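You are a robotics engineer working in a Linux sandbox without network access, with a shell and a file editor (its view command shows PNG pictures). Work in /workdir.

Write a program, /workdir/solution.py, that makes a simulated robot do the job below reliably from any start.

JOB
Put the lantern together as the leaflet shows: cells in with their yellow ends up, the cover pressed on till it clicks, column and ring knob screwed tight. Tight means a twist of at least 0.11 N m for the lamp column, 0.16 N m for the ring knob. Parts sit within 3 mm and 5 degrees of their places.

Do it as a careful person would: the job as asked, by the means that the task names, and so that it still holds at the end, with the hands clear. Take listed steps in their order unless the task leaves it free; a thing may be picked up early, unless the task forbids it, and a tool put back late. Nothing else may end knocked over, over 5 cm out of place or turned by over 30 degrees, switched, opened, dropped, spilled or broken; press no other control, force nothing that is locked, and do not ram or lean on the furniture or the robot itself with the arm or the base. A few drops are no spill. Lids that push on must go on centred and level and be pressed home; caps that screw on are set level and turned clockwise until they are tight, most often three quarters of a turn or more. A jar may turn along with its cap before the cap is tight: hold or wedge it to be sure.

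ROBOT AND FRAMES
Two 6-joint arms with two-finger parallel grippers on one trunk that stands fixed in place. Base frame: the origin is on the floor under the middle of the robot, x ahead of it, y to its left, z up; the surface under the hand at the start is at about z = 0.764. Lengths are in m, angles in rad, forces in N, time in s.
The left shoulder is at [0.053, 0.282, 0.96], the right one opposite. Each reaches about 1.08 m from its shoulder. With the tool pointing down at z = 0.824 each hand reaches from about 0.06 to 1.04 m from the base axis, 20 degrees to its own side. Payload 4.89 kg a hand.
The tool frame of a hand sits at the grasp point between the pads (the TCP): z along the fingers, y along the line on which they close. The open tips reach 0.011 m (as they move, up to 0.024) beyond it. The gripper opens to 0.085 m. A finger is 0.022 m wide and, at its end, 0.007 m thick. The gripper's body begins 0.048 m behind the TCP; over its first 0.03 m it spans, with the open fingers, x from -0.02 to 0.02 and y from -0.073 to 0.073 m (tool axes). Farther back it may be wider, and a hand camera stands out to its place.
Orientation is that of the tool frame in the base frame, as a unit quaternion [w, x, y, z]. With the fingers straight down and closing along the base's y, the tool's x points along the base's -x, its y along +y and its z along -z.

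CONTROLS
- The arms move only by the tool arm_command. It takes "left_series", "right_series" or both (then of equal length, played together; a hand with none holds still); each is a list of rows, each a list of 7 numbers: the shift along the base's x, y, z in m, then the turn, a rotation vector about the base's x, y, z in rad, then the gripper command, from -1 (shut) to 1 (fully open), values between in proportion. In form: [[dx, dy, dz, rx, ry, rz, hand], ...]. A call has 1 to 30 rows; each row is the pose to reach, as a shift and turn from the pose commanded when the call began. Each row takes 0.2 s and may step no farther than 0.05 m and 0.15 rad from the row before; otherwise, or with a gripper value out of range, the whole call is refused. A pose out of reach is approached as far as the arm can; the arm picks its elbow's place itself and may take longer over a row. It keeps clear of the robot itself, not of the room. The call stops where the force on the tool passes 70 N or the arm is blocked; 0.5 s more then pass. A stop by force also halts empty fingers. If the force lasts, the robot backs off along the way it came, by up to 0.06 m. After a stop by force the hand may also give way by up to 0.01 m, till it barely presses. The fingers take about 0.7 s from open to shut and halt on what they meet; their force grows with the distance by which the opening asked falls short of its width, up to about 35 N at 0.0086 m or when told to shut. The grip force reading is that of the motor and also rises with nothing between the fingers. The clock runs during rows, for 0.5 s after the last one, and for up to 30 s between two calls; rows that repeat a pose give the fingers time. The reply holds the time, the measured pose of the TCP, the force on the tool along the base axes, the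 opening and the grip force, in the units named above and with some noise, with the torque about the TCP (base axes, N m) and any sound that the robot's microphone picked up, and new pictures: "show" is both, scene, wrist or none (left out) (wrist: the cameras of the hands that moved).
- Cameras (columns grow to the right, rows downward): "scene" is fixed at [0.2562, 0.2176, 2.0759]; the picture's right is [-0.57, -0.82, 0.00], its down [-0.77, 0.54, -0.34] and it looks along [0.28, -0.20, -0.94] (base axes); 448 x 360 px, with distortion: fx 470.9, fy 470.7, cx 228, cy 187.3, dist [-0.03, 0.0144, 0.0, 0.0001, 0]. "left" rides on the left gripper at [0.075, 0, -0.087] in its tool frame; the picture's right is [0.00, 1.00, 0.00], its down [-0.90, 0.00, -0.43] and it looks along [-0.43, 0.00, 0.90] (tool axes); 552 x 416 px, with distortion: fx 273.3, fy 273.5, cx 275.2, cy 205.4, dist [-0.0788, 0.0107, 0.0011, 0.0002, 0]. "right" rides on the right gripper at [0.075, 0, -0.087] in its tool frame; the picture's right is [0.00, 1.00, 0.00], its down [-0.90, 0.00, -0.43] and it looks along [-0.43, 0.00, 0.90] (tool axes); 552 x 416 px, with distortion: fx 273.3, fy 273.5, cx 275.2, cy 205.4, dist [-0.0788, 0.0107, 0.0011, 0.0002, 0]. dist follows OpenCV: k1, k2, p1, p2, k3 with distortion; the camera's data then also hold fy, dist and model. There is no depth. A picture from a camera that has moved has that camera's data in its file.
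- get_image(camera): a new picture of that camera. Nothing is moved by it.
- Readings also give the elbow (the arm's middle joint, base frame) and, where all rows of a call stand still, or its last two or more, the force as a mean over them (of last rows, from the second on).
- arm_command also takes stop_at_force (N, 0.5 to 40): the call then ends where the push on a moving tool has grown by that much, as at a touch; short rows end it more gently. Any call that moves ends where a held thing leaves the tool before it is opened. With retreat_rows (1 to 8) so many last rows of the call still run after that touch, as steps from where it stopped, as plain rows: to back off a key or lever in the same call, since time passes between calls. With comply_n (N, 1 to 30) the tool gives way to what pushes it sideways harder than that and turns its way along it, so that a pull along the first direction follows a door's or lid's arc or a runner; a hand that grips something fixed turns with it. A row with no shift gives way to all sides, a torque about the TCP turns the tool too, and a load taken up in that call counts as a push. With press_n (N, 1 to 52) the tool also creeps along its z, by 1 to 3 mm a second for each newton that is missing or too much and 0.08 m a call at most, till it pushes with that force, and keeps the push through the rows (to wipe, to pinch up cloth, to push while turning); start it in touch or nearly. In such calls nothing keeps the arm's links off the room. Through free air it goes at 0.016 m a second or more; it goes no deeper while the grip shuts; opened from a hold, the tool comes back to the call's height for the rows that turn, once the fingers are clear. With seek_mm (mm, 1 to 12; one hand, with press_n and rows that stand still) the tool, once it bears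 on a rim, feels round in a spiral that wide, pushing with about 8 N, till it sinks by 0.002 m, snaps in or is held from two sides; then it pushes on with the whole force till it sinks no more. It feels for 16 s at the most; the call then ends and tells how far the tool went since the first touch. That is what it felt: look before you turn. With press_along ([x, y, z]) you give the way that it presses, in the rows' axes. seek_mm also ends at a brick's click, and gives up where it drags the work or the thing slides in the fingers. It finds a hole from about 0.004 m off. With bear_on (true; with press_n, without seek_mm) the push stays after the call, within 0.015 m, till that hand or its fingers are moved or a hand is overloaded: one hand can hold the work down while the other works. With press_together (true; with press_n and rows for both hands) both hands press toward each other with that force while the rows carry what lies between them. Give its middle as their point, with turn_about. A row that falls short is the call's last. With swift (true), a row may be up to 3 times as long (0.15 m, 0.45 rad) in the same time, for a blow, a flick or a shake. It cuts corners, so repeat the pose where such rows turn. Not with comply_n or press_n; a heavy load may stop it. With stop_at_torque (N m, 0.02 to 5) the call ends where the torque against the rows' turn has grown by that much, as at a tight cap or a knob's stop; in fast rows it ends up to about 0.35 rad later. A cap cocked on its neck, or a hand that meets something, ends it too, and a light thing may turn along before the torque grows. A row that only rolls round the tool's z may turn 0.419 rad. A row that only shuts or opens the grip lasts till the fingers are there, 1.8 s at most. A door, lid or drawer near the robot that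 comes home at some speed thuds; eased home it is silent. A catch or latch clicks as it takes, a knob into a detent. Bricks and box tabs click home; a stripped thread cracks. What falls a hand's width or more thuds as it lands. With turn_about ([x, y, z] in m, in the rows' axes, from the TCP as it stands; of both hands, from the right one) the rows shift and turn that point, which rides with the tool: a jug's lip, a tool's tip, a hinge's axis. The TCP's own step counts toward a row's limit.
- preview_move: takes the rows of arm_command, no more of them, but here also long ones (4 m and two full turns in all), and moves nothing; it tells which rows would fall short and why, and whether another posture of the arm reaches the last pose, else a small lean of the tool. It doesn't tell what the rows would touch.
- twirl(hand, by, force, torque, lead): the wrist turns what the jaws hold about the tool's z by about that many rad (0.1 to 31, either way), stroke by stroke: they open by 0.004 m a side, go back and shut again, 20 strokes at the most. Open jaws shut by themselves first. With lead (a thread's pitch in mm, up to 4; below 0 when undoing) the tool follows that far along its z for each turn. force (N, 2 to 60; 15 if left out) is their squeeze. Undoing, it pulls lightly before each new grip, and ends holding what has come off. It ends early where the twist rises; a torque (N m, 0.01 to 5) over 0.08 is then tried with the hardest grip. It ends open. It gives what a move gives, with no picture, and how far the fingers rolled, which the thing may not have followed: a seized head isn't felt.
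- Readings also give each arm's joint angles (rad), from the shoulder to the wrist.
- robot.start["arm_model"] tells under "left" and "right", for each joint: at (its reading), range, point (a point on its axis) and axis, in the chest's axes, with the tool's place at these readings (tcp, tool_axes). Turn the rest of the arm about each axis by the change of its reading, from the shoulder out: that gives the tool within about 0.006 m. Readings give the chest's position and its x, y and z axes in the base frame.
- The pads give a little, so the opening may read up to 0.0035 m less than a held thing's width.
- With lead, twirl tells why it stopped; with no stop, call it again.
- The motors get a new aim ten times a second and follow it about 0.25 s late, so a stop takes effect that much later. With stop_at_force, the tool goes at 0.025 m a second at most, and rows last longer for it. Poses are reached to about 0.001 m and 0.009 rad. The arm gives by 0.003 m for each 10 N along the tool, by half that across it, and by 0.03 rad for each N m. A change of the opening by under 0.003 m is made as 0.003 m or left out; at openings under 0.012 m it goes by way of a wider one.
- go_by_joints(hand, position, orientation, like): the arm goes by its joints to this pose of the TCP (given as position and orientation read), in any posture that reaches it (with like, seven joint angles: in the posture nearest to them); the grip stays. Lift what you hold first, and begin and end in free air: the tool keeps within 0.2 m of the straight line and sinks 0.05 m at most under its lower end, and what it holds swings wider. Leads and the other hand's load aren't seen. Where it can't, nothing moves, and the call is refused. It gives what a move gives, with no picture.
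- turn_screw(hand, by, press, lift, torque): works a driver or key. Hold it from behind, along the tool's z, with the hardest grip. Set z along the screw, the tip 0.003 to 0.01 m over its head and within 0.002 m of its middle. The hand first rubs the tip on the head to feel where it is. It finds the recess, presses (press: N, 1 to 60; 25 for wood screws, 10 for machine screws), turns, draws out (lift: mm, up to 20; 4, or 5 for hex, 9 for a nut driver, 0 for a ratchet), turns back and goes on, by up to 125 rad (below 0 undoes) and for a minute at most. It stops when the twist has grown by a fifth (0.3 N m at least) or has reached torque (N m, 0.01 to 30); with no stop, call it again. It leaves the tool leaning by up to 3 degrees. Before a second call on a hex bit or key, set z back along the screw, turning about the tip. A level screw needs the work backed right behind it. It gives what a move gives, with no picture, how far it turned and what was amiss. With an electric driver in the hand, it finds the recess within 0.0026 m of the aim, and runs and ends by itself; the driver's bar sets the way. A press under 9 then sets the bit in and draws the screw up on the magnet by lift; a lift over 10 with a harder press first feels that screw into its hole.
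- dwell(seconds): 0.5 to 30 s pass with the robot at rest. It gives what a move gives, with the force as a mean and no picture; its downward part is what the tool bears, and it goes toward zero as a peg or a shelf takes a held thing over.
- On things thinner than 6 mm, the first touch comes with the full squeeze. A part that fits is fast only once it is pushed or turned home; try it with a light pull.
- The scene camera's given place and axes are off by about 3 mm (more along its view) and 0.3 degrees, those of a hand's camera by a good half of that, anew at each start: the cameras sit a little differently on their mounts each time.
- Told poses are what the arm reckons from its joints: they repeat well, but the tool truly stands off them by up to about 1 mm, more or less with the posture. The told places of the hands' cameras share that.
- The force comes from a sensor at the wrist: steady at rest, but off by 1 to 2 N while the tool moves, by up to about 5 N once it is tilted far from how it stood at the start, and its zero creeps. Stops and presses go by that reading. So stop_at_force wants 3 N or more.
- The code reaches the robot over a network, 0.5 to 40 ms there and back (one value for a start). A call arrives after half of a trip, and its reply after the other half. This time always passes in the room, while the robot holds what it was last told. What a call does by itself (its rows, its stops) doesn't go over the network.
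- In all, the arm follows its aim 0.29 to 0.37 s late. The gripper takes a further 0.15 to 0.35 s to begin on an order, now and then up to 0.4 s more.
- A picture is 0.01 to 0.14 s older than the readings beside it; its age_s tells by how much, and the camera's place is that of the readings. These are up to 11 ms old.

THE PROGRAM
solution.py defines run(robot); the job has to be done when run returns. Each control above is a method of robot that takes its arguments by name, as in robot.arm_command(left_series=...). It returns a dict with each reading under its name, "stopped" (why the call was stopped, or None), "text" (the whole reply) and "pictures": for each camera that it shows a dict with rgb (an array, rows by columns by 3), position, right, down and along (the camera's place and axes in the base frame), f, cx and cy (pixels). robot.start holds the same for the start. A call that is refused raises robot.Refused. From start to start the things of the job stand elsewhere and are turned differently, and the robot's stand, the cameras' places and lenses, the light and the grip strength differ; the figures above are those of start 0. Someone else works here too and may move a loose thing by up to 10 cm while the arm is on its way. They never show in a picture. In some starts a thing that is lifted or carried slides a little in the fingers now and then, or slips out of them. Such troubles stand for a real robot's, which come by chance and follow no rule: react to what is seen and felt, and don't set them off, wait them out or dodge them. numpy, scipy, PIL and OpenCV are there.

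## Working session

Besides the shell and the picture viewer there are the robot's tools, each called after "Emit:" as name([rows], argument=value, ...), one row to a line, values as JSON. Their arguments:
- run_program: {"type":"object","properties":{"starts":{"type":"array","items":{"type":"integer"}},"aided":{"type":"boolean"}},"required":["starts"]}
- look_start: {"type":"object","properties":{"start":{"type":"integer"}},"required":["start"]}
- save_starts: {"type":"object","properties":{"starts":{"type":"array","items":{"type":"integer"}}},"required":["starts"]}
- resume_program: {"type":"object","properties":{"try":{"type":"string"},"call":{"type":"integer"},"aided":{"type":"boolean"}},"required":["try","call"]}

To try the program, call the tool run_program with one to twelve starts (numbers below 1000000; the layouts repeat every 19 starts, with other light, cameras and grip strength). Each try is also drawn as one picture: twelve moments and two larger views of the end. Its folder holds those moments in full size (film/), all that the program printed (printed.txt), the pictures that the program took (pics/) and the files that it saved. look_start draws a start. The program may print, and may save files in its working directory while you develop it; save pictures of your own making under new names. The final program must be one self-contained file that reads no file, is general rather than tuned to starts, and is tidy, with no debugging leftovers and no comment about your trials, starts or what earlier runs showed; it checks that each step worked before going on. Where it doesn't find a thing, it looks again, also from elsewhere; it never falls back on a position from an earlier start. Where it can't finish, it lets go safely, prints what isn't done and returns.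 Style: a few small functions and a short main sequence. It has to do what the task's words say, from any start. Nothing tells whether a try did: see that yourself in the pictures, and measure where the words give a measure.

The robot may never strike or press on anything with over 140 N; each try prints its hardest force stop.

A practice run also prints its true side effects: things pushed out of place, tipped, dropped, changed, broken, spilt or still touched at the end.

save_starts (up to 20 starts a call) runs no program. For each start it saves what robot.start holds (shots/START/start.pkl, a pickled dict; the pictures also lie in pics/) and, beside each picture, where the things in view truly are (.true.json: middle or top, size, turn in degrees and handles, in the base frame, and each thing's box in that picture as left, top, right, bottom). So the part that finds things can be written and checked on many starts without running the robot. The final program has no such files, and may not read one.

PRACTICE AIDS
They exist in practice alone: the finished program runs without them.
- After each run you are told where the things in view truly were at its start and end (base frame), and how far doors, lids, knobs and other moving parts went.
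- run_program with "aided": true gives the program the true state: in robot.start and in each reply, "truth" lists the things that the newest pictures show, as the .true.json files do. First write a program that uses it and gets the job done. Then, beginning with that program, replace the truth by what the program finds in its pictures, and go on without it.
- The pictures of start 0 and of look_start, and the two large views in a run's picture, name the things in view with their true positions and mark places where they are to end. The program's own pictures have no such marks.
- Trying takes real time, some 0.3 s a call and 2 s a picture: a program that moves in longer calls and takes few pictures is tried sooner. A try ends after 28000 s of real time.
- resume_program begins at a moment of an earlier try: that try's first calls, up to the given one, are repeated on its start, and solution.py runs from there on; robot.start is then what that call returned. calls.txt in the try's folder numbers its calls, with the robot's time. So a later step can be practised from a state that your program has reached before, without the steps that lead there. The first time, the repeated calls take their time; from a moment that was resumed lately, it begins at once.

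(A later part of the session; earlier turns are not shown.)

```bash
cd /workdir && cat src/1_shapes.py src/2_vision.py
```

```text
"""Assembles the camping lantern: cells, cover, column, cone, globe, hood, ring knob."""
import itertools
from dataclasses import dataclass
from functools import cached_property

import cv2
import numpy as np
from scipy.ndimage import maximum_filter
from scipy.spatial import cKDTree
from scipy.spatial.transform import Rotation

# ---------------------------------------------------------------- geometry

UP = np.array([0.0, 0.0, 1.0])
DOWN = np.diag([-1.0, 1.0, -1.0])
TABLE_Z = 0.764
BOARD_Z = TABLE_Z + 0.008
BOARD_HALF = np.array([0.165, 0.3])
HOLDERS = [((-0.083, 0.196), (0.021, 0.072)), ((0.07, -0.14), (0.025, 0.025))]  # on the board: middle, half size


def unit(v):
    return v / (np.linalg.norm(v, axis=-1, keepdims=True) + 1e-12)


def turn(rotvec):
    return cv2.Rodrigues(np.array(rotvec, float))[0]


def heading(angle):
    return np.array([np.cos(angle), np.sin(angle), 0.0])


def swing(a, b):
    """The smallest rotation that takes direction a to direction b."""
    return turn(unit(np.cross(a, b)) * np.arccos(np.clip(a @ b, -1, 1)))


@dataclass
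class Pose:
    p: np.ndarray
    R: np.ndarray

    def __matmul__(self, other):
        return Pose(self.p + self.R @ other.p, self.R @ other.R)

    def inverse(self):
        return Pose(-self.R.T @ self.p, self.R.T)

    def world(self, points):
        return np.asarray(points) @ self.R.T + self.p

    def local(self, points):
        return (np.asarray(points) - self.p) @ self.R

    def shifted(self, shift):
        return Pose(self.p + shift, self.R)

    @property
    def axis(self):
        return self.R[:, 2]


def upright(xy, z, yaw=0.0):
    return Pose(np.array([xy[0], xy[1], z]), turn(UP * yaw))


# ---------------------------------------------------------------- the parts

def circle(count):
    angles = np.linspace(0, 2 * np.pi, count, endpoint=False)
    return np.c_[np.cos(angles), np.sin(angles), np.zeros(count)]


class Shape:
    """A body of revolution, given in mm. Profile and rims are (radius, height), colours (radius, height, name).

    It is gripped where it is `width` wide, with the fingertips down to `lowest` and the tool at one of
    the `leans`. A part that may lie on its side is then gripped at the height `lying_grip`.
    """

    def __init__(self, name, profile, rims, colours, width=0.0, lowest=0.0, leans=(), lying_grip=0.0,
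                 bore=0.0, holes=(), ring=None, clear=False):
        self.name, self.leans, self.clear, self.rolls = name, leans, clear, lying_grip > 0
        self.profile, self.rims, self.holes = (np.array(table) / 1000 for table in (profile, rims, holes))
        self.width, self.lowest, self.lying_grip, self.bore = np.array([width, lowest, lying_grip, bore]) / 1000
        self.colours = [((circle(8) * r + UP * h) / 1000, colour) for r, h, colour in colours]
        self.radius, self.length = self.profile.max(axis=0)
        self.drums = [tuple(corner) for corner in self.profile[1:]]
        edges = [*zip(self.profile, self.profile[1:]), (self.profile[-1], (self.bore, self.length))]
        self.ring = None if ring is None else np.array(ring) / 1000
        if ring:
            self.length = self.ring.sum()
            self.drums.append((self.radius, self.length))
            edges.append(((self.radius, self.ring[0]), (0.005, self.length)))
        levels = np.vstack([np.linspace(a, b, int(np.hypot(*np.subtract(b, a)) / 0.006) + 2) for a, b in edges])
        self.skin = np.vstack([circle(int(r / 0.001) + 3) * r + UP * h for r, h in levels])


SOCKETS = 24 * circle(3)[:, :2]
BASE = Shape("base", [(47.8, 0), (47.8, 39.5), (43.3, 39.6), (43.3, 47), (42, 48)],
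             [(47.5, 7.5), (47.9, 15.9), (47.8, 39.7), (43.2, 47.1)], [(39, 45, "red")],
             holes=[(*s, 47.9, 9.8) for s in SOCKETS])
CELL = Shape("cell", [(9, 0), (9, 64)], [(9, 1.3), (9.2, 52.5), (8.8, 64.1), (5, 64.3)],
             [(4, 12, "blue"), (4, 28, "blue"), (4, 57, "yellow")],
             width=18, lowest=46, leans=(0, 0.25, -0.25, 0.45), lying_grip=36)
COVER = Shape("cover", [(47.7, 0), (47.7, 34), (45, 37), (24.8, 37.1), (24.8, 48), (4, 49), (4, 61)],
              [(47.7, 0.7), (47.5, 34.2), (24.8, 38.3), (24.8, 48), (4, 50.4), (4, 60.6)], [(38, 25, "dark")],
              width=49, lowest=39, leans=(0, 0.25, -0.25, 0.45))
COLUMN = Shape("column", [(12, 0), (12, 78.5), (10, 80), (3.9, 80.1), (3.9, 112), (3, 114)],
               [(12, 1), (12, 78.7), (3.9, 80.7), (3, 114.2)], [(6, h, "pale") for h in (35, 50, 70)],
               width=24, lowest=58, leans=(0,), lying_grip=50)
CONE = Shape("cone", [(22.3, 0), (22.3, 8.3), (15.4, 18)],
             [(22.5, 3), (22.5, 8.2), (15.5, 18.1), (12.2, 18.1), (12.4, 1.4)], [(14, 18, "grey")],
             width=44.5, lowest=2, leans=(0.7, -0.7), bore=12.4)
GLOBE = Shape("globe", [(27.8, 0), (27.8, 95)], [(27.7, 0.5), (27.8, 95.3), (25.8, 95.5)],
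              [(22, h, "pale") for h in (25, 50, 75)],
              width=56, lowest=67, leans=(0, 0.25, 0.45, 0.65), lying_grip=60, bore=25.5, clear=True)
HOOD = Shape("hood", [(45, 0), (45.8, 2.5), (15.7, 15), (15.7, 25.9)],
             [(46, 2.5), (16, 15), (15.6, 24.5), (4.4, 25.9)], [(36, 5, "red")],
             width=32, lowest=17.5, leans=(0, 0.25, -0.25, 0.45))
KNOB = Shape("knob", [(13.3, 0), (13.3, 19)], [(13.3, 0.4), (13.1, 18.8), (4.9, 0.1)],
             [(7, 6, "dark"), (7, 14, "dark")],
             width=27.5, lowest=4, leans=(0,), lying_grip=7.7, ring=(28.6, 12.1, 2.8))


@dataclass(eq=False)
class Part:
    shape: Shape
    pose: Pose
    score: float = 0.0

    @property
    def middle(self):
        return self.pose.p + self.pose.axis * self.shape.length / 2

    @property
    def skin(self):
        return self.pose.world(self.shape.skin)

    @property
    def lying(self):
        return abs(self.pose.axis[2]) < 0.7


def tip_depth(gap):
    """How far the fingertips reach beyond the TCP at this opening."""
    return np.sqrt(0.0571 ** 2 - (gap / 2 - 0.0054) ** 2) - 0.0324


def gripper_boxes(gap):
    """Low and high corners of the gripper's boxes in the tool frame: pads, fingers, links, palm."""
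    g, t = gap / 2, tip_depth(gap)
    sides = [((-0.011, g, t - 0.038), (0.011, g + 0.007, t)),
             ((-0.011, g + 0.006, t - 0.045), (0.011, g + 0.015, t - 0.007)),
             ((-0.019, g + 0.002, -0.06), (0.019, g + 0.03, t - 0.038))]
    boxes = [box for lo, hi in sides for box in ((lo, hi), ((lo[0], -hi[1], lo[2]), (hi[0], -lo[1], hi[2])))]
    wide = max(g + 0.031, 0.06)
    return np.array(boxes + [((-0.02, -wide, -0.095), (0.02, wide, -0.048))])


# ---------------------------------------------------------------- pictures

ORIENTATIONS = 8


class View:
    """A hand camera's picture, with the places of the camera and of the gripper in it."""

    def __init__(self, picture, tool, gap):
        self.tool, self.boxes, self.lens = tool, gripper_boxes(gap), picture
        axes = np.array([picture["right"], picture["down"], picture["along"]], float).T
        self.told = self.camera = Pose(np.array(picture["position"], float), axes)
        self.rgb = np.asarray(picture["rgb"], np.float32)
        opponent = np.array([[2.2, -2.2, 0], [0, -1.3, 1.3], [1 / 3, 1 / 3, 1 / 3]], np.float32)
        self.image = cv2.GaussianBlur(self.rgb @ opponent.T, (0, 0), 0.7)

    @cached_property
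    def colours(self):
        return colour_maps(self.rgb)

    @cached_property
    def edges(self):
        return edge_maps(self.image)

    def project(self, points, camera=None):
        q = (camera or self.camera).local(points)
        x, y = np.clip(q[:, :2] / np.maximum(q[:, 2:], 1e-3), -1.6, 1.6).T
        k1, k2, p1, p2, k3 = self.lens["dist"]
        r = x * x + y * y
        gain = 1 + r * (k1 + r * (k2 + r * k3))
        u = x * gain + 2 * p1 * x * y + p2 * (r + 2 * x * x)
        v = y * gain + p1 * (r + 2 * y * y) + 2 * p2 * x * y
        return np.c_[u * self.lens["f"] + self.lens["cx"], v * self.lens["fy"] + self.lens["cy"]]

    def on_plane(self, pixels, z):
        lens = self.lens
        matrix = np.array([[lens["f"], 0, lens["cx"]], [0, lens["fy"], lens["cy"]], [0, 0, 1]])
        flat = cv2.undistortPoints(np.array(pixels, float).reshape(-1, 1, 2), matrix, np.array(lens["dist"], float))
        rays = np.c_[flat[:, 0], np.ones(len(flat))] @ self.camera.R.T
        return self.camera.p + rays * ((z - self.camera.p[2]) / np.minimum(rays[:, 2:], -0.05))

    def sees(self, points):
        """Which points lie in the picture and not behind the gripper."""
        pixels = self.project(points)
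        seen = ((pixels > 5) & (pixels < np.array(self.image.shape[1::-1]) - 6)).all(axis=1)
        eye = self.tool.local(self.camera.p)
        rays = self.tool.local(points) - eye + 1e-9
        low, high = (self.boxes - eye).transpose(1, 2, 0)[..., None] / rays.T[:, None]
        enter, leave = np.minimum(low, high).max(axis=0), np.maximum(low, high).min(axis=0)
        return seen & ~((enter < leave) & (enter < 1)).any(axis=0)


def colour_maps(rgb):
    """Masks of the scene's colours. Wood and tablecloth share one tint; grey things fall short of it."""
    log = np.log(cv2.GaussianBlur(rgb, (0, 0), 1.0) + 8)
    red, blue, light = log[..., 0] - log[..., 1], log[..., 2] - log[..., 1], log.mean(axis=2)
    wood = (blue < -0.2) & (blue > -0.6) & (red > 0.12) & (red < 0.45)
    tint = cv2.GaussianBlur(red + 0.53 * blue, (0, 0), 1.1)
    tint -= np.median(tint[wood] if wood.mean() > 0.03 else tint)
    plain = (red > -0.25) & (blue > -0.5)
    dark = light < np.percentile(light[:len(light) * 6 // 10], 75) - 0.55
    return {"red": red > 0.8, "blue": (red < -0.25) & (blue > 0), "yellow": (blue < -0.42) & (tint < -0.07),
            "dark": plain & dark & (red < 0.17), "grey": plain & (tint < -0.03), "pale": plain & ~dark & (tint < -0.03),
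            "wood": wood, "foreign": tint < -0.05}


def edge_maps(image):
    """For each direction, how clearly an edge runs across it at each pixel (0 to 1)."""
    image = cv2.GaussianBlur(image, (0, 0), 0.7)
    level = cv2.GaussianBlur(image[..., 2], (0, 0), 2.5) + 30
    gx, gy = (cv2.Sobel(image, cv2.CV_32F, *d) / 8 for d in ((1, 0), (0, 1)))
    xx, xy, yy = ((a * b).sum(axis=2) / level ** 2 for a, b in ((gx, gx), (gx, gy), (gy, gy)))
    angles = np.arange(ORIENTATIONS) * np.pi / ORIENTATIONS
    across = np.sqrt(np.abs([xx * c * c + 2 * xy * c * s + yy * s * s
                             for c, s in zip(np.cos(angles).tolist(), np.sin(angles).tolist())]))
    excess = np.maximum(across - 1.5 * np.roll(across, ORIENTATIONS // 2, axis=0), 0)
    return (excess ** 2 / (excess ** 2 + 0.02 ** 2)).astype(np.float16)


def hidden_by(part, points, eye):
    """Which points a part hides from the eye."""
    shape = part.shape
    start, size = part.pose.local(points), np.hypot(shape.radius, shape.length / 2)
    rays, to_middle = unit(part.pose.local(eye) - start), UP * shape.length / 2 - start
    nearest = (to_middle * rays).sum(axis=1)
    if shape.clear or not ((to_middle ** 2).sum(axis=1) - nearest ** 2 < size ** 2).any():
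        return np.zeros(len(points), bool)
    first, last = np.maximum(nearest - size, 0.001), np.maximum(nearest + size, 0.001)
    steps = first[:, None] + (last - first)[:, None] * np.linspace(0, 1, 28) ** 1.5
    q = start[:, None] + steps[..., None] * rays[:, None]
    r, h = np.hypot(q[..., 0], q[..., 1]), q[..., 2]
    wall = np.interp(h, shape.profile[:, 1], shape.profile[:, 0])
    return ((h > 5e-4) & (h < shape.profile[-1, 1] - 5e-4) & (r < wall - 5e-4) & (r > shape.bore + 5e-4)).any(axis=1)


def outline(shape, eye):
    """Points and tangents of the rims and silhouettes seen from the eye, in the part's frame."""
    points, tangents = [], []

    def ring_of(radius):
        out = circle(int(np.clip(radius * 2000, 12, 64)))
        return out, out[:, [1, 0, 2]] * [-1, 1, 0]

    for x, y, h, r in [(0, 0, h, r) for r, h in shape.rims] + list(shape.holes):
        out, along = ring_of(r)
        points.append(out * r + [x, y, h])
        tangents.append(along)
    for (r0, h0), (r1, h1) in zip(shape.profile, shape.profile[1:]):
        if h1 - h0 < 0.005:
            continue
        cosine = (r0 + (r1 - r0) / (h1 - h0) * (eye[2] - h0)) / (np.hypot(*eye[:2]) + 1e-9)
        for side in (-1, 1) if abs(cosine) < 1 else ():
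            out = heading(np.arctan2(eye[1], eye[0]) + side * np.arccos(cosine))
            line = np.linspace(out * r0 + UP * h0, out * r1 + UP * h1, int((h1 - h0) / 0.003) + 2)[1:-1]
            points.append(line)
            tangents.append(np.tile(unit(out * (r1 - r0) + UP * (h1 - h0)), (len(line), 1)))
    if shape.ring is not None:
        h, r, tube = shape.ring
        out, along = (v[:, [0, 2, 1]] for v in ring_of(r))
        core = out * r + UP * h
        for side in (-1, 1):
            points.append(core + side * tube * unit(np.cross(along, core - eye)))
            tangents.append(along)
    return np.vstack(points), np.vstack(tangents)


def contour(view, part, others):
    """The visible outline: its points in the part's frame, their pixels and their normals."""
    points, tangents = outline(part.shape, part.pose.local(view.camera.p))
    world = part.pose.world(points)
    keep = view.sees(world)
    for other in [part, *others]:
        if keep.any():
            keep[keep] = ~hidden_by(other, world[keep], view.camera.p)
    pixels = view.project(world[keep])
    along = unit(view.project(part.pose.world(points + tangents * 1e-4)[keep]) - pixels)
    return points[keep], pixels, along[:, ::-1] * [1, -1]


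def nearest_edges(view, shape, pixels, normals, reach):
    """For each pixel the offset along its normal to the likeliest edge, and that edge's strength."""
    offsets = np.arange(-reach - 1, reach + 1.01, 0.5)
    grid = (pixels[:, None] + offsets[:, None] * normals[:, None]).astype(np.float32)
    aside = (normals[:, None, ::-1] * [1, -1]).astype(np.float32)
    lines = sum(cv2.remap(view.image, grid + k * aside, None, cv2.INTER_CUBIC) for k in (-1, 0, 1)) / 3
    slope = np.linalg.norm(lines[:, 2:] - lines[:, :-2], axis=2) / (lines[..., 2].mean(axis=1, keepdims=True) + 30)
    before, here, after = slope[:, :-2], slope[:, 1:-1], slope[:, 2:]
    merit = (here > before) * (here >= after) * here / (here + 0.1) * np.exp(-(offsets[2:-2] / reach) ** 2)
    best = np.arange(len(pixels)), merit.argmax(axis=1)
    bend = np.minimum(before[best] + after[best] - 2 * here[best], -1e-6)
    offset = offsets[2:-2][best[1]] + np.clip(0.25 * (before[best] - after[best]) / bend, -0.25, 0.25)
    return offset, (merit[best] > 0) * here[best] ** 2 / (here[best] ** 2 + (0.025 if shape.clear else 0.05) ** 2)


def adjust(model, sigma, views, others=(), reaches=(3, 2.5, 2, 1.5, 1.5)):
    """Fits parameters x to the pictures' edges; model(x) gives parts and a correction of the camera."""
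    sigma, x = np.array(sigma, float), np.zeros(len(sigma))
    for reach in reaches:
        parts, fix = model(x)
        matches = []
        for view, (k, part) in itertools.product(views, enumerate(parts)):
            if fix is not None:
                view.camera = view.told @ fix
            points, pixels, normals = contour(view, part, [*others, *parts[:k], *parts[k + 1:]])
            if len(points):
                offset, strength = nearest_edges(view, part.shape, pixels, normals, reach)
                matches.append((view, k, points, pixels + offset[:, None] * normals, normals, strength))
        if not matches:
            break

        def misfit(x):
            parts, fix = model(x)
            return np.concatenate([((view.project(parts[k].pose.world(points), fix and view.told @ fix) - edge)
                                    * normals).sum(axis=1) for view, k, points, edge, normals, _ in matches])

        error, strength = misfit(x), np.concatenate([m[-1] for m in matches])
        jacobian = np.array([(misfit(x + 0.01 * d) - error) / 0.01 for d in np.diag(sigma)]).T
        step = np.zeros(len(x))
        for _ in range(5):
            weight = strength / (1 + ((error + jacobian @ step) / (0.3 * reach)) ** 2) ** 2
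            step = -np.linalg.solve(jacobian.T * weight @ jacobian + np.eye(len(x)),
                                    jacobian.T @ (weight * error) + x / sigma)
        x = x + step * sigma
    return x


def moved(part, x, axes=np.eye(3), pivot=None):
    """The part shifted by x[:3] and tipped by x[3:6] in these axes, and spun about its own by x[6]."""
    pivot = part.middle if pivot is None else pivot
    tip = turn(axes @ x[3:6])
    return Part(part.shape, Pose(pivot + tip @ (part.pose.p - pivot) + axes @ x[:3], tip @ part.pose.R @ turn(UP * x[6])))


def support(parts, views, others=()):
    """The share of the parts' visible outlines that lies on an edge."""
    good, count = 0.0, 0
    for view, part in itertools.product(views, parts):
        points, pixels, normals = contour(view, part, [other for other in (*parts, *others) if other is not part])
        if len(points):
            offset, strength = nearest_edges(view, part.shape, pixels, normals, 1.5)
            good, count = good + (strength * np.exp(-(offset / 0.8) ** 2)).sum(), count + len(points)
    return good / (count + 10)
```

```bash
cd /workdir && cat src/3_search.py src/4_arms.py
```

```text
# ---------------------------------------------------------------- finding things

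GRID = 0.004
FOUND = 0.2
LEAFLET_HALF = 0.21


def table_grid(z, centre=(0.72, 0.0), half=(0.36, 0.6)):
    x, y = np.meshgrid(*[np.arange(c - h, c + h, GRID) for c, h in zip(centre, half)], indexing="ij")
    return np.dstack([x, y, np.full_like(x, z)])


def colour_share(views, colours, points):
    """For each point, the share of the views that show one of these colours there."""
    flat = points.reshape(-1, 3)
    hits, seen = np.zeros(len(flat)), np.zeros(len(flat))
    for view in views:
        visible = view.sees(flat)
        u, v = np.round(view.project(flat[visible])).astype(int).T
        hits[visible] += np.any([view.colours[c][v, u] for c in colours], axis=0)
        seen += visible
    return (hits / np.maximum(seen, 1)).reshape(points.shape[:-1])


def solid(mask, size=3):
    return cv2.morphologyEx(mask.astype(np.uint8), cv2.MORPH_OPEN, np.ones((size, size)))


def find_board(views):
    """The pose of the board's top, x across it and away from the robot."""
    grid = table_grid(BOARD_Z)
    count, labels, stats, _ = cv2.connectedComponentsWithStats(solid(colour_share(views, ["wood"], grid) > 0.5))
    if count < 2:
        return None
    points = grid[labels == 1 + stats[1:, cv2.CC_STAT_AREA].argmax()]
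    centre, size, angle = cv2.minAreaRect(points[:, :2].astype(np.float32))
    if np.abs(np.sort(size) - 2 * BOARD_HALF).max() > 0.04:
        return None
    return upright(centre, BOARD_Z, np.radians((angle + 45) % 90 - 45))


def find_leaflet(views, board):
    """The pose of the leaflet that leans behind the board: at the middle of its foot, z up the sheet."""
    sheet = board @ Pose(np.array([BOARD_HALF[0] + 0.02, 0, TABLE_Z - BOARD_Z]), turn([0, 0.5, 0]))
    across = np.arange(-0.4, 0.4, GRID)
    paper = colour_share(views, ["grey"], sheet.world([[(0, y, z) for y in across] for z in (0.008, 0.02, 0.035)]))
    fit = np.convolve(paper.mean(axis=0) - 0.4, np.ones(int(2 * LEAFLET_HALF / GRID)), "same")
    return sheet.shifted(sheet.R[:, 1] * across[fit.argmax()])


class Table:
    """What stays where it is: the board with its holders, the leaflet, the things beside the board."""

    def __init__(self):
        self.board, self.leaflet, self.clutter = None, None, np.zeros((0, 3))

    def find(self, views):
        board = self.board = find_board(views)
        if not board:
            return False
        self.leaflet = find_leaflet(views, board)
        sheet = [(0, y, z) for y in np.linspace(-1, 1, 38) * (LEAFLET_HALF + 0.01) for z in np.arange(0, 0.31, 0.012)]
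        holders = [table_grid(0.016, middle, half).reshape(-1, 3) for middle, half in HOLDERS]
        grid = table_grid(BOARD_Z + 0.016, board.p[:2], BOARD_HALF + [0.1, 0.28])
        beside = solid(colour_share(views, ["foreign"], grid) > 0.6) * (self.beyond_edge(grid)[..., 1] > 0.09)
        beside = grid[::2, ::2][beside[::2, ::2] > 0]
        self.clutter = np.vstack([self.leaflet.world(sheet), *map(board.world, holders), beside, beside + UP * 0.035])
        return True

    def beyond_edge(self, points):
        """How far points lie outside the board's edges, along its x and y."""
        return np.abs(self.board.local(points)[..., :2]) - BOARD_HALF if self.board else -BOARD_HALF

    def floor(self, points, margin=0.0):
        return np.where(self.beyond_edge(points).max(axis=-1) < margin, BOARD_Z, TABLE_Z)

    def settled(self, part):
        """The part laid exactly on the floor, or None if it doesn't rest flat."""
        axis, z = part.pose.axis, self.floor(part.middle)
        level = unit(axis * [1, 1, 0]) if part.lying else UP
        R = swing(axis, level) @ part.pose.R
        middle = np.r_[part.middle[:2], z + (part.shape.radius if part.lying else part.shape.length / 2)]
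        if axis @ level < np.cos(0.07) or abs(middle[2] - part.middle[2]) > 0.0045:
            return None
        return Part(part.shape, Pose(middle - level * part.shape.length / 2, R), part.score)

    def behind_leaflet(self, points):
        q = self.leaflet.local(points)
        return (q[..., 0] > 0.005) & (np.abs(q[..., 1]) < LEAFLET_HALF - 0.005)


def distance_to(parts, points):
    """The distance of points from the nearest of the parts, each taken as a stack of cylinders."""
    best = np.full(np.shape(points)[:-1], 1.0)
    for part in parts:
        q = part.pose.local(points)
        r, h = np.hypot(q[..., 0], q[..., 1]), q[..., 2]
        for radius, height in part.shape.drums:
            side, end = r - radius, np.maximum(-h, h - height)
            outside = np.hypot(np.maximum(side, 0), np.maximum(end, 0))
            best = np.minimum(best, outside + np.minimum(np.maximum(side, end), 0))
    return best


def lying_at(shape, spot, z, yaw):
    """The pose of a part on its side, with its top toward yaw and its own y upward."""
    R = turn(UP * (yaw + np.pi / 2)) @ turn([np.pi / 2, 0, 0])
    return Pose(upright(spot, z + shape.radius).p - R[:, 2] * shape.length / 2, R)


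def attitudes(shape, spot, table):
    """The ways a part may rest with its middle over this spot."""
    board, beyond, z = table.board, table.beyond_edge(spot), table.floor(spot)
    spins = {BASE: np.arange(10) * 2 * np.pi / 30, KNOB: np.arange(6) * np.pi / 6}.get(shape, [0.0])
    poses = [upright(spot, z, spin) for spin in spins]
    if abs(beyond.max()) < shape.radius + 0.01 and shape.radius > 0.02:
        k = beyond.argmax()
        outward = board.R[:, k] * np.sign(board.local(spot)[k])
        for tilt in (0.0, 0.14, 0.27):
            R = turn(np.cross(UP, outward) * tilt)
            poses.append(Pose(upright(spot, BOARD_Z - 0.006 * tilt).p - R[:, 2] * [1, 1, 0] * shape.length / 2, R))
    if shape.rolls:
        poses += [lying_at(shape, spot, z, yaw) for yaw in np.arange(18 if shape.clear else 36) * np.pi / 18]
    return [Part(shape, pose) for pose in poses]


def slide_onto_edges(parts, views, span, others=(), axes=np.eye(3)[:2]):
    """The shift along two axes, up to span, that lays the parts' outlines on most edges, and their share."""
    steps = np.linspace(-span, span, 2 * min(int(span / 0.001), 10) + 1)
    shifts = np.dstack(np.meshgrid(steps, steps)).reshape(-1, 2)
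    total, count = np.zeros(len(shifts)), 10
    for view, part in itertools.product(views, parts):
        _, pixels, normals = contour(view, part, [other for other in (*parts, *others) if other is not part])
        origin, *ends = view.project(part.middle + np.vstack([np.zeros(3), axes * 0.001]))
        places = pixels + (shifts @ (np.array(ends) - origin) * 1000)[:, None]
        u, v = np.clip(np.round(places), 0, np.array(view.image.shape[1::-1]) - 1).astype(int).transpose(2, 0, 1)
        bins = np.round(np.arctan2(normals[:, 1], normals[:, 0]) / np.pi * ORIENTATIONS).astype(int) % ORIENTATIONS
        total, count = total + view.edges[bins, v, u].sum(axis=1, dtype=np.float32), count + len(pixels)
    return shifts[total.argmax()] @ axes, total.max() / count


def colour_match(part, views):
    """From 0 to 1: the part shows its colours, above all at its top, and they end at its outline."""
    rings, colours = zip(*part.shape.colours)
    shares = [colour_share(views, [colour], part.pose.world(ring)).mean() for ring, colour in zip(rings, colours)]
    spilt = []
    for view in views:
        pixels = view.project(part.skin)
        middle, rays = pixels.mean(axis=0), circle(24)[:, :2]
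        corners = pixels[(pixels @ rays.T).argmax(axis=0)]
        around = np.vstack([corners, (corners + np.roll(corners, 1, axis=0)) / 2])
        around = around + 6 * unit(around - middle)
        u, v = np.clip(np.round(around), 0, np.array(view.image.shape[1::-1]) - 1).astype(int).T
        spilt.append(np.any([view.colours[colour][v, u] for colour in colours], axis=0).mean())
    return min(0.1 + 1.3 * np.mean(shares), 0.1 + 3 * shares[-1], 1.0) * (1 - np.mean(spilt))


def nudged(part, views, span):
    """The part slid over the table onto the edges near it."""
    shift, share = slide_onto_edges([part], views, span)
    part = Part(part.shape, part.pose.shifted(shift))
    part.score = share * colour_match(part, views)
    return part


def refine(part, views, others=(), height=0.002, tipping=0.1):
    """The part's pose fitted to the pictures, and scored by its edges and colours."""
    sigma = [0.004, 0.004, height, tipping, tipping, 0.1, 0.3]
    part = moved(part, adjust(lambda x: ([moved(part, x)], None), sigma, views, others, (4, 3, 2.5, 2, 1.5, 1.5)))
    part.score = support([part], views, others) * colour_match(part, views)
    return part


def best_views(views, spot, count=3):
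    around = spot + np.array([[0, 0, 0], [0.03, 0, 0.03], [-0.03, 0, 0], [0, 0.03, 0], [0, -0.03, 0]])
    seen = [(-view.sees(around).sum(), np.linalg.norm(view.camera.p - spot), k) for k, view in enumerate(views)]
    return [views[k] for hits, _, k in sorted(seen)[:count] if hits <= -3]


def likely_spots(shape, views, table, others, count):
    """Spots on and around the board where the pictures agree on the shape's colours."""
    levels = [(BOARD_Z + max(ring[0, 2] for ring, _ in shape.colours[:2]), 0.6 * shape.radius)]
    levels += [(BOARD_Z - 0.004 + shape.radius, shape.length / 4)] * shape.rolls
    spots = []
    for z, blur in levels:
        grid = table_grid(z, table.board.p[:2] - [0.02, 0], BOARD_HALF + [0.13, 0.16])
        shares = [colour_share(views, [colour], grid) for colour in {colour for _, colour in shape.colours}]
        share = sum(shares) * (distance_to(others, grid) > 0.003) * ~table.behind_leaflet(grid + [0.02, 0, 0])
        near, far = (cv2.GaussianBlur(share, (0, 0), k * blur / GRID) for k in (1, 3))
        merit = (near - 0.7 * far) * np.all([maximum_filter(share, 21) > 0 for share in shares], axis=0)
        peaks = (merit == maximum_filter(merit, 7)) & (merit > 0.04)
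        spots += zip(merit[peaks], grid[peaks])
    chosen = []
    for _, spot in sorted(spots, key=lambda s: -s[0]):
        if all(np.linalg.norm((spot - other)[:2]) > 0.012 for other in chosen):
            chosen.append(spot)
    return chosen[:count]


def search(shape, views, table, others, wanted=1):
    """The best fits of this shape in the pictures, apart from the parts that are known."""
    guesses = []
    for spot in likely_spots(shape, views, table, others, 4 + 2 * wanted):
        near = best_views(views, spot)
        here = [nudged(part, near[:2], 0.015) for part in attitudes(shape, spot, table) if near]
        here = [(part, near) for part in here if not table.behind_leaflet(part.skin).any()]
        guesses += sorted(here, key=lambda guess: -guess[0].score)[:3]
    guesses.sort(key=lambda guess: -guess[0].score)
    fits = [refine(part, near, others) for part, near in guesses[:3 + 4 * wanted]]
    found = []
    for part in sorted(fits, key=lambda part: -part.score):
        if part.score > FOUND and distance_to([*others, *found], part.middle) > shape.radius / 2:
            found.append(part)
    return found[:wanted]


# ---------------------------------------------------------------- the arms

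OPEN = 0.085
APPROACH, RELEASE = 0.02, 0.01  # how much wider than a part the fingers open
MAX_ROLL = 2.95
HOUSING = np.array([((-0.034, -0.034, -0.17), (0.034, 0.034, -0.092)),
                    ((-0.052, -0.03, -0.12), (-0.03, 0.03, -0.082)),
                    ((0.03, -0.03, -0.115), (0.1, 0.03, -0.082))])
LINK_RADIUS = 0.045
# The room that is needed and the room that is liked: fingers, rest of the hand, wrist and forearm, held part.
NEEDED_ROOM = np.repeat([0.0005, 0.004, 0.005, 0.003], [4, 6, 4, 1])
LIKED_ROOM = np.repeat([0.008, 0.02, 0.03, 0.025], [4, 6, 4, 1])


class Trouble(Exception):
    """A step did not go as planned."""


def tool_frame(bearing, lean=0.0):
    """Fingers down with the camera toward the bearing; a positive lean lowers the camera."""
    return turn(UP * bearing) @ turn([0, lean, 0]) @ np.diag([1.0, -1.0, -1.0])


def hand_points(gap, count):
    """A lattice of points in each box of the hand, in the tool frame."""
    boxes = np.vstack([gripper_boxes(gap), HOUSING])
    shares = np.array(list(itertools.product(np.linspace(0, 1, count), repeat=3)))
    return boxes[:, :1] + shares * (boxes[:, 1:] - boxes[:, :1])


def between(a, b, step=0.04):
    """Poses on the straight way from a to b, a left out."""
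    spin = Rotation.from_matrix(b.R @ a.R.T).as_rotvec()
    count = int(max(np.linalg.norm(b.p - a.p) / step, np.linalg.norm(spin) / 0.12)) + 1
    return [Pose(a.p + (b.p - a.p) * t, turn(spin * t) @ a.R) for t in np.arange(1, count + 1) / count]


class Arm:
    """One arm: its readings, its geometry and its plain moves."""

    def __init__(self, robot, side):
        self.robot, self.side, self.sign = robot, side, {"left": 1, "right": -1}[side]
        self.shoulder = np.array(robot.start["chest position"]) + robot.start["arm_model"][side]["point"][0]
        self.rest = Pose(np.array([0.4, 0.46 * self.sign, 1.08]), DOWN)
        self.grip, self.held, self.heard, self.unloaded = OPEN, None, "", 0.0
        self.camera_fix, self.calibrated = Pose(np.zeros(3), np.eye(3)), False
        self.read(robot.start)

    def read(self, reply):
        w, *xyz = reply[self.side + "_orientation"]
        self.tool = Pose(np.array(reply[self.side + "_position"]), Rotation.from_quat([*xyz, w]).as_matrix())
        self.gap, self.push, self.twist = (reply[self.side + "_finger_gap"], reply[self.side + "_ft_force"][2],
                                           reply[self.side + "_ft_torque"][2])
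        self.stopped, self.text = reply["stopped"], reply["text"]
        self.heard += "".join(line for line in self.text.splitlines() if line.startswith("heard"))

    def look(self):
        view = View(self.robot.get_image(camera=self.side)["pictures"][self.side], self.tool, self.gap)
        view.arm, view.camera = self, view.told @ self.camera_fix
        return view

    def wrist(self, position, axis):
        """The wrist's centre, the bearing of the arm's plane and the axis on which the hand swivels."""
        centre = position - 0.242 * axis
        x, y, _ = centre - self.shoulder
        bearing = np.arctan2(y, x) + self.sign * np.arcsin(0.1333 / max(np.hypot(x, y), 0.14))
        return centre, bearing, unit(np.cross(axis, heading(bearing + np.pi / 2)))

    def roll(self, tool):
        """The angle of the last joint, about the tool's z."""
        swivel = self.wrist(tool.p, tool.axis)[2]
        return np.arctan2(swivel @ tool.R[:, 1], -swivel @ tool.R[:, 0])

    def links(self, tool):
        """The line through hand, wrist and forearm, and how much farther the arm could stretch."""
        centre, bearing, swivel = self.wrist(tool.p, tool.axis)
        knuckle, out = centre - 0.0997 * swivel, heading(bearing)
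        r, h = (knuckle - self.shoulder) @ out, knuckle[2] - self.shoulder[2]
        span = np.hypot(r, h)
        rise = np.arctan2(h, r) + np.arccos(min((0.425 ** 2 + span ** 2 - 0.392 ** 2) / (0.85 * span), 1))
        elbow = self.shoulder + 0.425 * (out * np.cos(rise) + UP * np.sin(rise))
        line = [tool.p - 0.16 * tool.axis, centre, knuckle, self.shoulder + out * r + UP * h, elbow]
        return np.array(line), min(0.812 - span, r - 0.14)

    def skin(self, tool):
        """Points on the arm, for the other one to keep clear of."""
        line = self.links(tool)[0]
        core = np.vstack([np.linspace(a, b, 6) for a, b in zip(line, line[1:])])
        ball = unit(np.array(list(itertools.product((-1.0, 0.0, 1.0), repeat=3)))) * (LINK_RADIUS + 0.01)
        return np.vstack([(core[:, None] + ball).reshape(-1, 3), tool.world(hand_points(self.gap, 3).reshape(-1, 3))])

    def risk(self, tool, gap, cloud, table, held=None):
        """How tight a pose is among these points: 0 with room all round, infinite if it can't be taken."""
        line, slack = self.links(tool)
        if slack < 0 or abs(self.roll(tool)) > MAX_ROLL:
            return np.inf
        corners, near = hand_points(gap, 2), tool.local(cloud)
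        near = near[(np.abs(near + UP * 0.07) < 0.135).all(axis=1)]
        apart = np.maximum(np.maximum(corners[:, :1] - near, near - corners[:, -1:]), 0)
        room = np.sqrt((apart ** 2).sum(axis=2).min(axis=1, initial=1.0))
        corners = tool.world(corners)
        room = list(np.minimum(room, (corners[..., 2] - table.floor(corners, 0.003)).min(axis=1)))
        for a, b in zip(line, line[1:]):
            near = cloud[cloud[:, 2] > min(a[2], b[2]) - 0.08] - a
            near -= np.clip(near @ (b - a) / ((b - a) @ (b - a)), 0, 1)[:, None] * (b - a)
            room.append(min(np.sqrt((near ** 2).sum(axis=1).min(initial=1.0)), b[2] - BOARD_Z) - LINK_RADIUS)
        room.append(1.0)
        if held:
            part = Part(held.shape, tool @ held.pose)
            near = cloud[(np.abs(cloud - part.middle) < 0.1).all(axis=1)]
            room[-1] = min(distance_to([part], near).min(initial=1.0), part.skin[:, 2].min() - BOARD_Z)
        if (room < NEEDED_ROOM).any():
            return np.inf
        return (np.maximum(1 - room / LIKED_ROOM, 0) ** 2).sum() + max(1 - slack / 0.03, 0) ** 2

    def sweep(self, a, b):
        """Poses from a to b that roll the hand the way its last joint allows."""
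        rolls, bearings = zip(*[(self.roll(end), self.wrist(end.p, end.axis)[1]) for end in (a, b)])
        tip = Rotation.from_matrix(swing(a.axis, b.axis)).as_rotvec()
        count = int(max(np.linalg.norm(b.p - a.p) / 0.039,
                        (np.linalg.norm(tip) + np.ptp(rolls) + np.ptp(bearings)) / 0.115)) + 1
        poses = []
        for t in np.arange(1, count + 1) / count:
            position, z = a.p + (b.p - a.p) * t, turn(tip * t) @ a.axis
            x = turn(z * np.interp(t, (0, 1), rolls)) @ -self.wrist(position, z)[2]
            poses.append(Pose(position, np.c_[x, np.cross(z, x), z]))
        return [pose for start, end in zip([a, *poses], poses) for pose in between(start, end)]

    def raised(self, tool, z):
        """The pose lifted to this height at least, and drawn in if the arm is too short for it."""
        if z < tool.p[2] + 0.005:
            return tool
        tool = tool.shifted(UP * (z - tool.p[2]))
        short = np.clip(0.005 - self.links(tool)[1], 0, 0.1)
        return tool.shifted(unit((self.shoulder - tool.p) * [1, 1, 0]) * 1.2 * short)

    def command(self, rows, **options):
        rows = [[*map(float, row), 2 * self.grip / OPEN - 1] for row in rows]
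        try:
            self.read(self.robot.arm_command(**{self.side + "_series": rows}, **options))
        except self.robot.Refused as refusal:
            raise Trouble(f"a move was refused: {refusal}") from refusal
        if self.held and abs(self.gap - self.held.shape.width) > 0.005:
            raise Trouble(f"the {self.held.shape.name} is not held as it should be")

    def play(self, poses, **options):
        """Runs through the poses; False if the arm was stopped on the way."""
        while poses:
            rows = [np.r_[pose.p - self.tool.p, Rotation.from_matrix(pose.R @ self.tool.R.T).as_rotvec()]
                    for pose in poses[:30]]
            rows = list(itertools.takewhile(lambda row: np.linalg.norm(row[3:]) < 1.9, rows))
            self.command(rows, **options)
            if self.stopped:
                return False
            poses = poses[len(rows):]
        return True

    def follow(self, poses):
        """Runs through the poses in free air, and mends what is left over at the end."""
        goal = poses[-1]
        if self.play(poses) and np.linalg.norm(self.tool.p - goal.p) > 0.002:
            self.play(between(self.tool, goal))
        if self.stopped or np.linalg.norm(self.tool.p - goal.p) > 0.005:
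            raise Trouble(f"the {self.side} hand fell short of its aim")

    def slide(self, goal):
        self.follow(between(self.tool, goal))

    def touch(self, goal, force=5):
        """Goes slowly toward the goal; True if it met something."""
        return not self.play(between(self.tool, goal, 0.01), stop_at_force=force)

    def press(self, force, rows, **options):
        """Pushes down; the push lasts until ease is called."""
        self.unloaded = self.push
        self.command(np.zeros((rows, 6)), press_n=force, press_along=[0, 0, -1], **options)

    def ease(self):
        for _ in range(4):
            if self.push - self.unloaded > 2:
                self.command([[0, 0, 0.0004 * (self.push - self.unloaded), 0, 0, 0]] * 2)

    def set_grip(self, gap):
        self.grip = min(gap, OPEN)
        self.command(np.zeros((1, 6)))

    def let_go(self):
        width, self.held = self.held.shape.width, None
        self.set_grip(width + RELEASE)
```

```bash
cd /workdir && cat src/5_bench.py src/6_plans.py
```

```text
# ---------------------------------------------------------------- knowing the bench and moving over it

SURVEYS = [[(0.53, 0.33), (0.77, 0.33), (0.77, 0.1), (0.53, 0.1)],
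           [(0.45, 0.2), (0.66, 0.42), (0.8, 0.2), (0.66, 0.0)]]


class Bench:
    """What is known: the table, the lantern as built so far (base first) and the loose parts."""

    def __init__(self, robot, wanted):
        self.arms = [Arm(robot, "left"), Arm(robot, "right")]
        self.table = Table()
        self.wanted, self.lantern, self.loose = list(wanted), [], []

    def other(self, arm):
        return self.arms[1 - self.arms.index(arm)]

    def cloud(self, arm, without=None, other_at=None):
        """Points on all that this arm has to keep clear of."""
        other = self.other(arm)
        skins = [part.skin for part in self.lantern + self.loose if part is not without]
        return np.vstack([self.table.clutter, other.skin(other_at or other.tool), *skins])

    def travel(self, arm, goal):
        """Takes the hand to the goal: up, across and down, no higher than is needed."""
        cloud = self.cloud(arm)

        def risk(tool):
            return min(arm.risk(tool, max(arm.gap, arm.grip), cloud, self.table, arm.held), 100)

        floor = min(arm.tool.p[2], goal.p[2]) if arm.held else 0.93
        routes, unavoidable = [], max(risk(arm.tool), risk(goal))
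        for z in floor + np.arange(12) * 0.025:
            stops = [arm.tool, arm.raised(arm.tool, z), arm.raised(goal, z), goal]
            legs = [arm.sweep(a, b) for a, b in zip(stops, stops[1:]) if a is not b]
            poses = [arm.tool, *itertools.chain(*legs)]
            risks = [risk(pose) for a, b in zip(poses, poses[1:]) for pose in between(a, b, 0.021)]
            routes.append((max(risks), sum(risks), legs))
            if max(risks) < min(unavoidable + 0.05, 100) and sum(risks) < 3 * unavoidable + 0.2:
                break
        worst, _, legs = min(routes, key=lambda route: route[1])
        if worst >= 100 > unavoidable:
            raise Trouble(f"there is no clear way for the {arm.side} hand")
        for leg in legs:
            arm.follow(leg)

    def park(self, arm):
        if np.linalg.norm(arm.tool.p - arm.rest.p) > 0.01:
            self.travel(arm, arm.rest)

    def photograph(self, spots, bearing=0.0):
        """Pictures of the table from above, each hand taking its own side."""
        views = []
        for arm in self.arms:
            self.park(self.other(arm))
            arm.grip = OPEN
            for x, y in spots:
                tool = Pose(np.array([x, y * arm.sign, 1.06]), tool_frame(np.pi + bearing * arm.sign))
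                self.travel(arm, tool)
                views.append(arm.look())
        return views

    def calibrate(self, arm):
        """Finds how the hand's camera sits on its mount, from views of the base from several sides."""
        self.park(self.other(arm))
        base, views = self.lantern[0], []
        for bearing, lean in ((1.3, 0), (0, 0.45), (0, 0), (-1.3, 0)):
            R = tool_frame(np.pi + bearing - 0.3 * arm.sign, lean)
            self.travel(arm, Pose(base.pose.p + UP * 0.04 - R @ [-0.027, 0, 0.135], R))
            views.append(arm.look())

        def model(x):
            return [moved(base, np.r_[x[:3], 0, 0, 0, x[3]])], Pose(x[4:7], turn(x[7:]))

        sigma = [0.005, 0.005, 0.0005, 0.1] + [0.002] * 3 + [0.005] * 3
        lantern, fix = model(adjust(model, sigma, views, reaches=(5, 4, 3, 2, 1.5, 1.5)))
        if min(support(lantern, [view]) for view in views) < 0.3:
            raise Trouble("the base is not where it was seen")
        self.lantern, arm.camera_fix, arm.calibrated = lantern, fix, True

    def survey(self):
        """Finds the lantern and the parts still wanted; looks from other places if one is missing."""
        views = []
        for spots, bearing in zip(SURVEYS, (0.0, -0.8)):
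            views += self.photograph(spots, bearing)
            if not self.table.board and not self.table.find(views) or not self.find_lantern(views):
                continue
            for arm in reversed(self.arms):
                if not arm.calibrated:
                    self.calibrate(arm)
            for view in views:
                view.camera = view.told @ view.arm.camera_fix
            self.find_loose(views)
            if len(self.loose) == len(self.wanted):
                return
        if not self.lantern:
            raise Trouble("the board with the base is not to be seen")

    def find_lantern(self, views):
        if self.lantern and self.follow_lantern(best_views(views, self.lantern[0].middle)):
            return True
        if len(self.lantern) <= 1:
            self.lantern = [self.table.settled(base) or base for base in search(BASE, views, self.table, [])]
        return bool(self.lantern)

    def find_loose(self, views):
        """Keeps the parts that are still in their places and searches for the others."""
        known, self.loose = self.loose, []
        for shape in sorted(set(self.wanted), key=[HOOD, COVER, CELL, COLUMN, KNOB, CONE, GLOBE].index):
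            others = self.lantern + self.loose
            fits = [self.refit(part, best_views(views, part.middle), others) for part in known if part.shape is shape]
            fits = [fit for fit in fits if fit.score > 1.5 * FOUND][:self.wanted.count(shape)]
            if len(fits) < self.wanted.count(shape):
                fits += search(shape, views, self.table, others + fits, self.wanted.count(shape) - len(fits))
            self.loose += [self.table.settled(fit) or fit for fit in fits]

    def refit(self, part, views, others):
        """A loose part fitted to new pictures, near its old place."""
        if not views:
            return Part(part.shape, part.pose)
        guess = nudged(part, views, 0.006)
        if self.table.settled(guess):
            return refine(self.table.settled(guess), views, others, height=0.0005, tipping=0.005)
        return refine(guess, views, others, height=0.001, tipping=0.04)

    def follow_part(self, part, views):
        """Updates a loose part from close pictures."""
        fit = self.refit(part, views, [other for other in self.lantern + self.loose if other is not part])
        if fit.score < FOUND:
            raise Trouble(f"the {part.shape.name} is no longer where it was")
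        part.pose = fit.pose

    def follow_lantern(self, views, others=()):
        """Updates the lantern from pictures; False if it is not near its old place."""
        old, shift = self.lantern, slide_onto_edges(self.lantern, views, 0.008, others)[0]

        def model(x):
            move = Pose(old[0].pose.p + shift + x[:3], turn(UP * x[3]) @ old[0].pose.R) @ old[0].pose.inverse()
            return [Part(part.shape, move @ part.pose) for part in old], None

        fit = model(adjust(model, [0.003, 0.003, 0.0001, 0.1], views, others))[0]
        if support(fit, views[-1:], others) < 0.25:
            return False
        self.lantern = fit
        return True

    def seat(self, place):
        return Pose(self.lantern[0].pose.world(place), np.eye(3))

    @property
    def lantern_top(self):
        return max(part.pose.p[2] + part.shape.length for part in self.lantern)


# ---------------------------------------------------------------- choosing how to take a part

HOVER = 0.05
ABOVE = 0.008


@dataclass
class Plan:
    """One carry: the grasp in the part's resting frame, and the poses of part and tool at the other end."""
    cost: float
    arm: Arm
    part: Part
    grasp: Pose
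    target: Pose
    tool: Pose

    @property
    def pick(self):
        return resting_frame(self.part) @ self.grasp


def spun(angle):
    return Pose(np.zeros(3), turn(UP * angle))


def resting_frame(part):
    """The part's own frame; if it lies, spun so that y points up."""
    up = part.pose.R[2]
    return part.pose @ spun(np.arctan2(-up[0], up[1])) if part.lying else part.pose


def standing_grasp(shape, lean):
    """The tool in the part's frame, with the lowest corner of the pads at the shape's lowest height."""
    R, x = tool_frame(0, lean), np.clip(0.02 * lean, -0.007, 0.007)
    height = shape.lowest + (0.011 - abs(x)) * abs(np.sin(lean))
    return Pose(UP * height - R @ [x, 0, tip_depth(shape.width)], R)


def lying_grasp(shape, lean):
    """The tool in the frame of a lying part, with the lowest corner of the pads a little under its axis."""
    R, bite = tool_frame(0, lean), max(0.0065, 0.4 * shape.radius)
    depth = (bite - 0.011 * abs(np.cos(lean))) / abs(np.sin(lean))
    return spun(np.sign(lean) * np.pi / 2) @ Pose(UP * shape.lying_grip - R @ [0, 0, tip_depth(shape.width) - depth], R)


def way_in(part, tool, extra=0.0):
    """The shift back from a grasp that brings the fingertips clear of the part."""
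    way = UP if part.lying else part.pose.axis
    tips = tool.world(hand_points(part.shape.width, 2)[0])
    return way * ((part.skin @ way).max() - (tips @ way).min() + 0.01 + extra)


def cheapest(bench, arm, cloud, options, gap):
    """Of options (price, tool, way back, label), the one whose straight way is least tight: cost and label."""
    best, choice = np.inf, None
    options = [(price + 0.05 * abs(arm.roll(tool)), tool, way, label) for price, tool, way, label in options]
    for price, tool, way, label in sorted(options, key=lambda option: option[0]):
        worst, steps = 0.0, np.linspace(0, 1, int(np.linalg.norm(way) / 0.025) + 2)
        for t in np.roll(steps, 1):
            if price + worst < best:
                worst = max(worst, arm.risk(tool.shifted(way * t), gap, cloud, bench.table))
        if price + worst < best:
            best, choice = price + worst, label
    return best, choice


def best_pick(bench, arm, cloud, part, grasp):
    """The grasp turned about the part's axis to where it has most room."""
    spins = (0, 0.2, -0.2) if part.lying else np.arange(24) * np.pi / 12
    fussy = part.lying or part.shape.ring is not None
    options = []
    for spin in spins:
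        tool = resting_frame(part) @ spun(spin) @ grasp
        options.append((2 * fussy * abs(np.sin(spin)), tool, way_in(part, tool, HOVER), spun(spin) @ grasp))
    return cheapest(bench, arm, cloud, options, part.shape.width + APPROACH)


def best_plan(bench, part, grasps, targets, rise):
    """The best carry with one of the grasps (price, pose) to one of the targets (price, pose), or None."""
    best = Plan(np.inf, *[None] * 5)
    for arm in bench.arms:
        cloud = bench.cloud(arm, part, bench.other(arm).rest)
        reach = 0.5 * np.linalg.norm(part.middle - arm.shoulder)
        for price, grasp in grasps:
            cost, chosen = best_pick(bench, arm, cloud, part, grasp) if price + reach < best.cost else (np.inf, None)
            if price + reach + cost < best.cost:
                options = [(toll, target @ grasp, UP * rise, target) for toll, target in targets]
                more, target = cheapest(bench, arm, cloud, options, part.shape.width + RELEASE)
                if price + reach + cost + more < best.cost:
                    best = Plan(price + reach + cost + more, arm, part, chosen, target, target @ grasp)
    return best if best.arm else None


def free_spots(bench, part, count=8):
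    """Free places on the board, each with a price: best near the part and in easy reach of both arms."""
    board, room = bench.table.board, part.shape.radius + part.shape.length / 4
    spots = board.world(table_grid(0.0, (0, 0), BOARD_HALF - room - 0.01)[::4, ::4].reshape(-1, 3))
    cloud = np.vstack([bench.table.clutter, *[other.skin for other in bench.lantern + bench.loose if other is not part]])
    free = cKDTree(cloud[:, :2]).query(spots[:, :2])[0] - room
    reach = np.max([np.linalg.norm((spots - arm.shoulder)[:, :2], axis=1) for arm in bench.arms], axis=0)
    prices = np.linalg.norm(spots - part.middle, axis=1) + 5 * np.maximum(reach - 0.8, 0) + 10 * np.maximum(0.05 - free, 0)
    chosen = []
    for k in np.argsort(prices):
        if free[k] > 0.015 and all(np.linalg.norm(spots[k] - spot) > 0.045 for _, spot in chosen):
            chosen.append((prices[k], spots[k]))
    return chosen[:count]


def standing_places(bench, part):
    return [(price, upright(spot, spot[2], yaw)) for price, spot in free_spots(bench, part) for yaw in np.arange(12) * np.pi / 6]


def lying_places(bench, part, righting):
    """Places to lay a part down such that it can be taken from there to stand it up."""
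    places = []
    for (price, spot), yaw in itertools.product(free_spots(bench, part, 4), np.arange(12) * np.pi / 6):
        there = Part(part.shape, lying_at(part.shape, spot, spot[2], yaw))
        cost = min(best_pick(bench, arm, bench.cloud(arm, part, bench.other(arm).rest), there, righting)[0]
                   for arm in bench.arms)
        if cost < np.inf:
            places.append((price + cost, there.pose))
    return places


def plan_carry(bench, part, seat):
    """A carry to the seat if there is one; else one that leaves the part handier. Tells which it is."""
    shape = part.shape
    if not part.lying:
        grasps = [(2 * abs(lean) + 0.2 * (lean < 0), standing_grasp(shape, lean)) for lean in shape.leans]
        seats = [(0.0, seat @ spun(yaw)) for yaw in np.arange(24) * np.pi / 12]
        direct = best_plan(bench, part, grasps, seats, bench.lantern_top + ABOVE - seat.p[2])
        return direct or best_plan(bench, part, grasps, standing_places(bench, part), 0.03), bool(direct)
    righting = [(3 * abs(lean - 0.77), lying_grasp(shape, lean)) for lean in (0.77, 0.65, 0.9)]
    plumb = [(2 * abs(off), lying_grasp(shape, side * np.pi / 2 + off)) for off in (0, 0.25, -0.25) for side in (1, -1)]
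    return (best_plan(bench, part, righting, standing_places(bench, part), 0.03)
            or best_plan(bench, part, plumb, lying_places(bench, part, righting[0][1]), 0.03)), False
```

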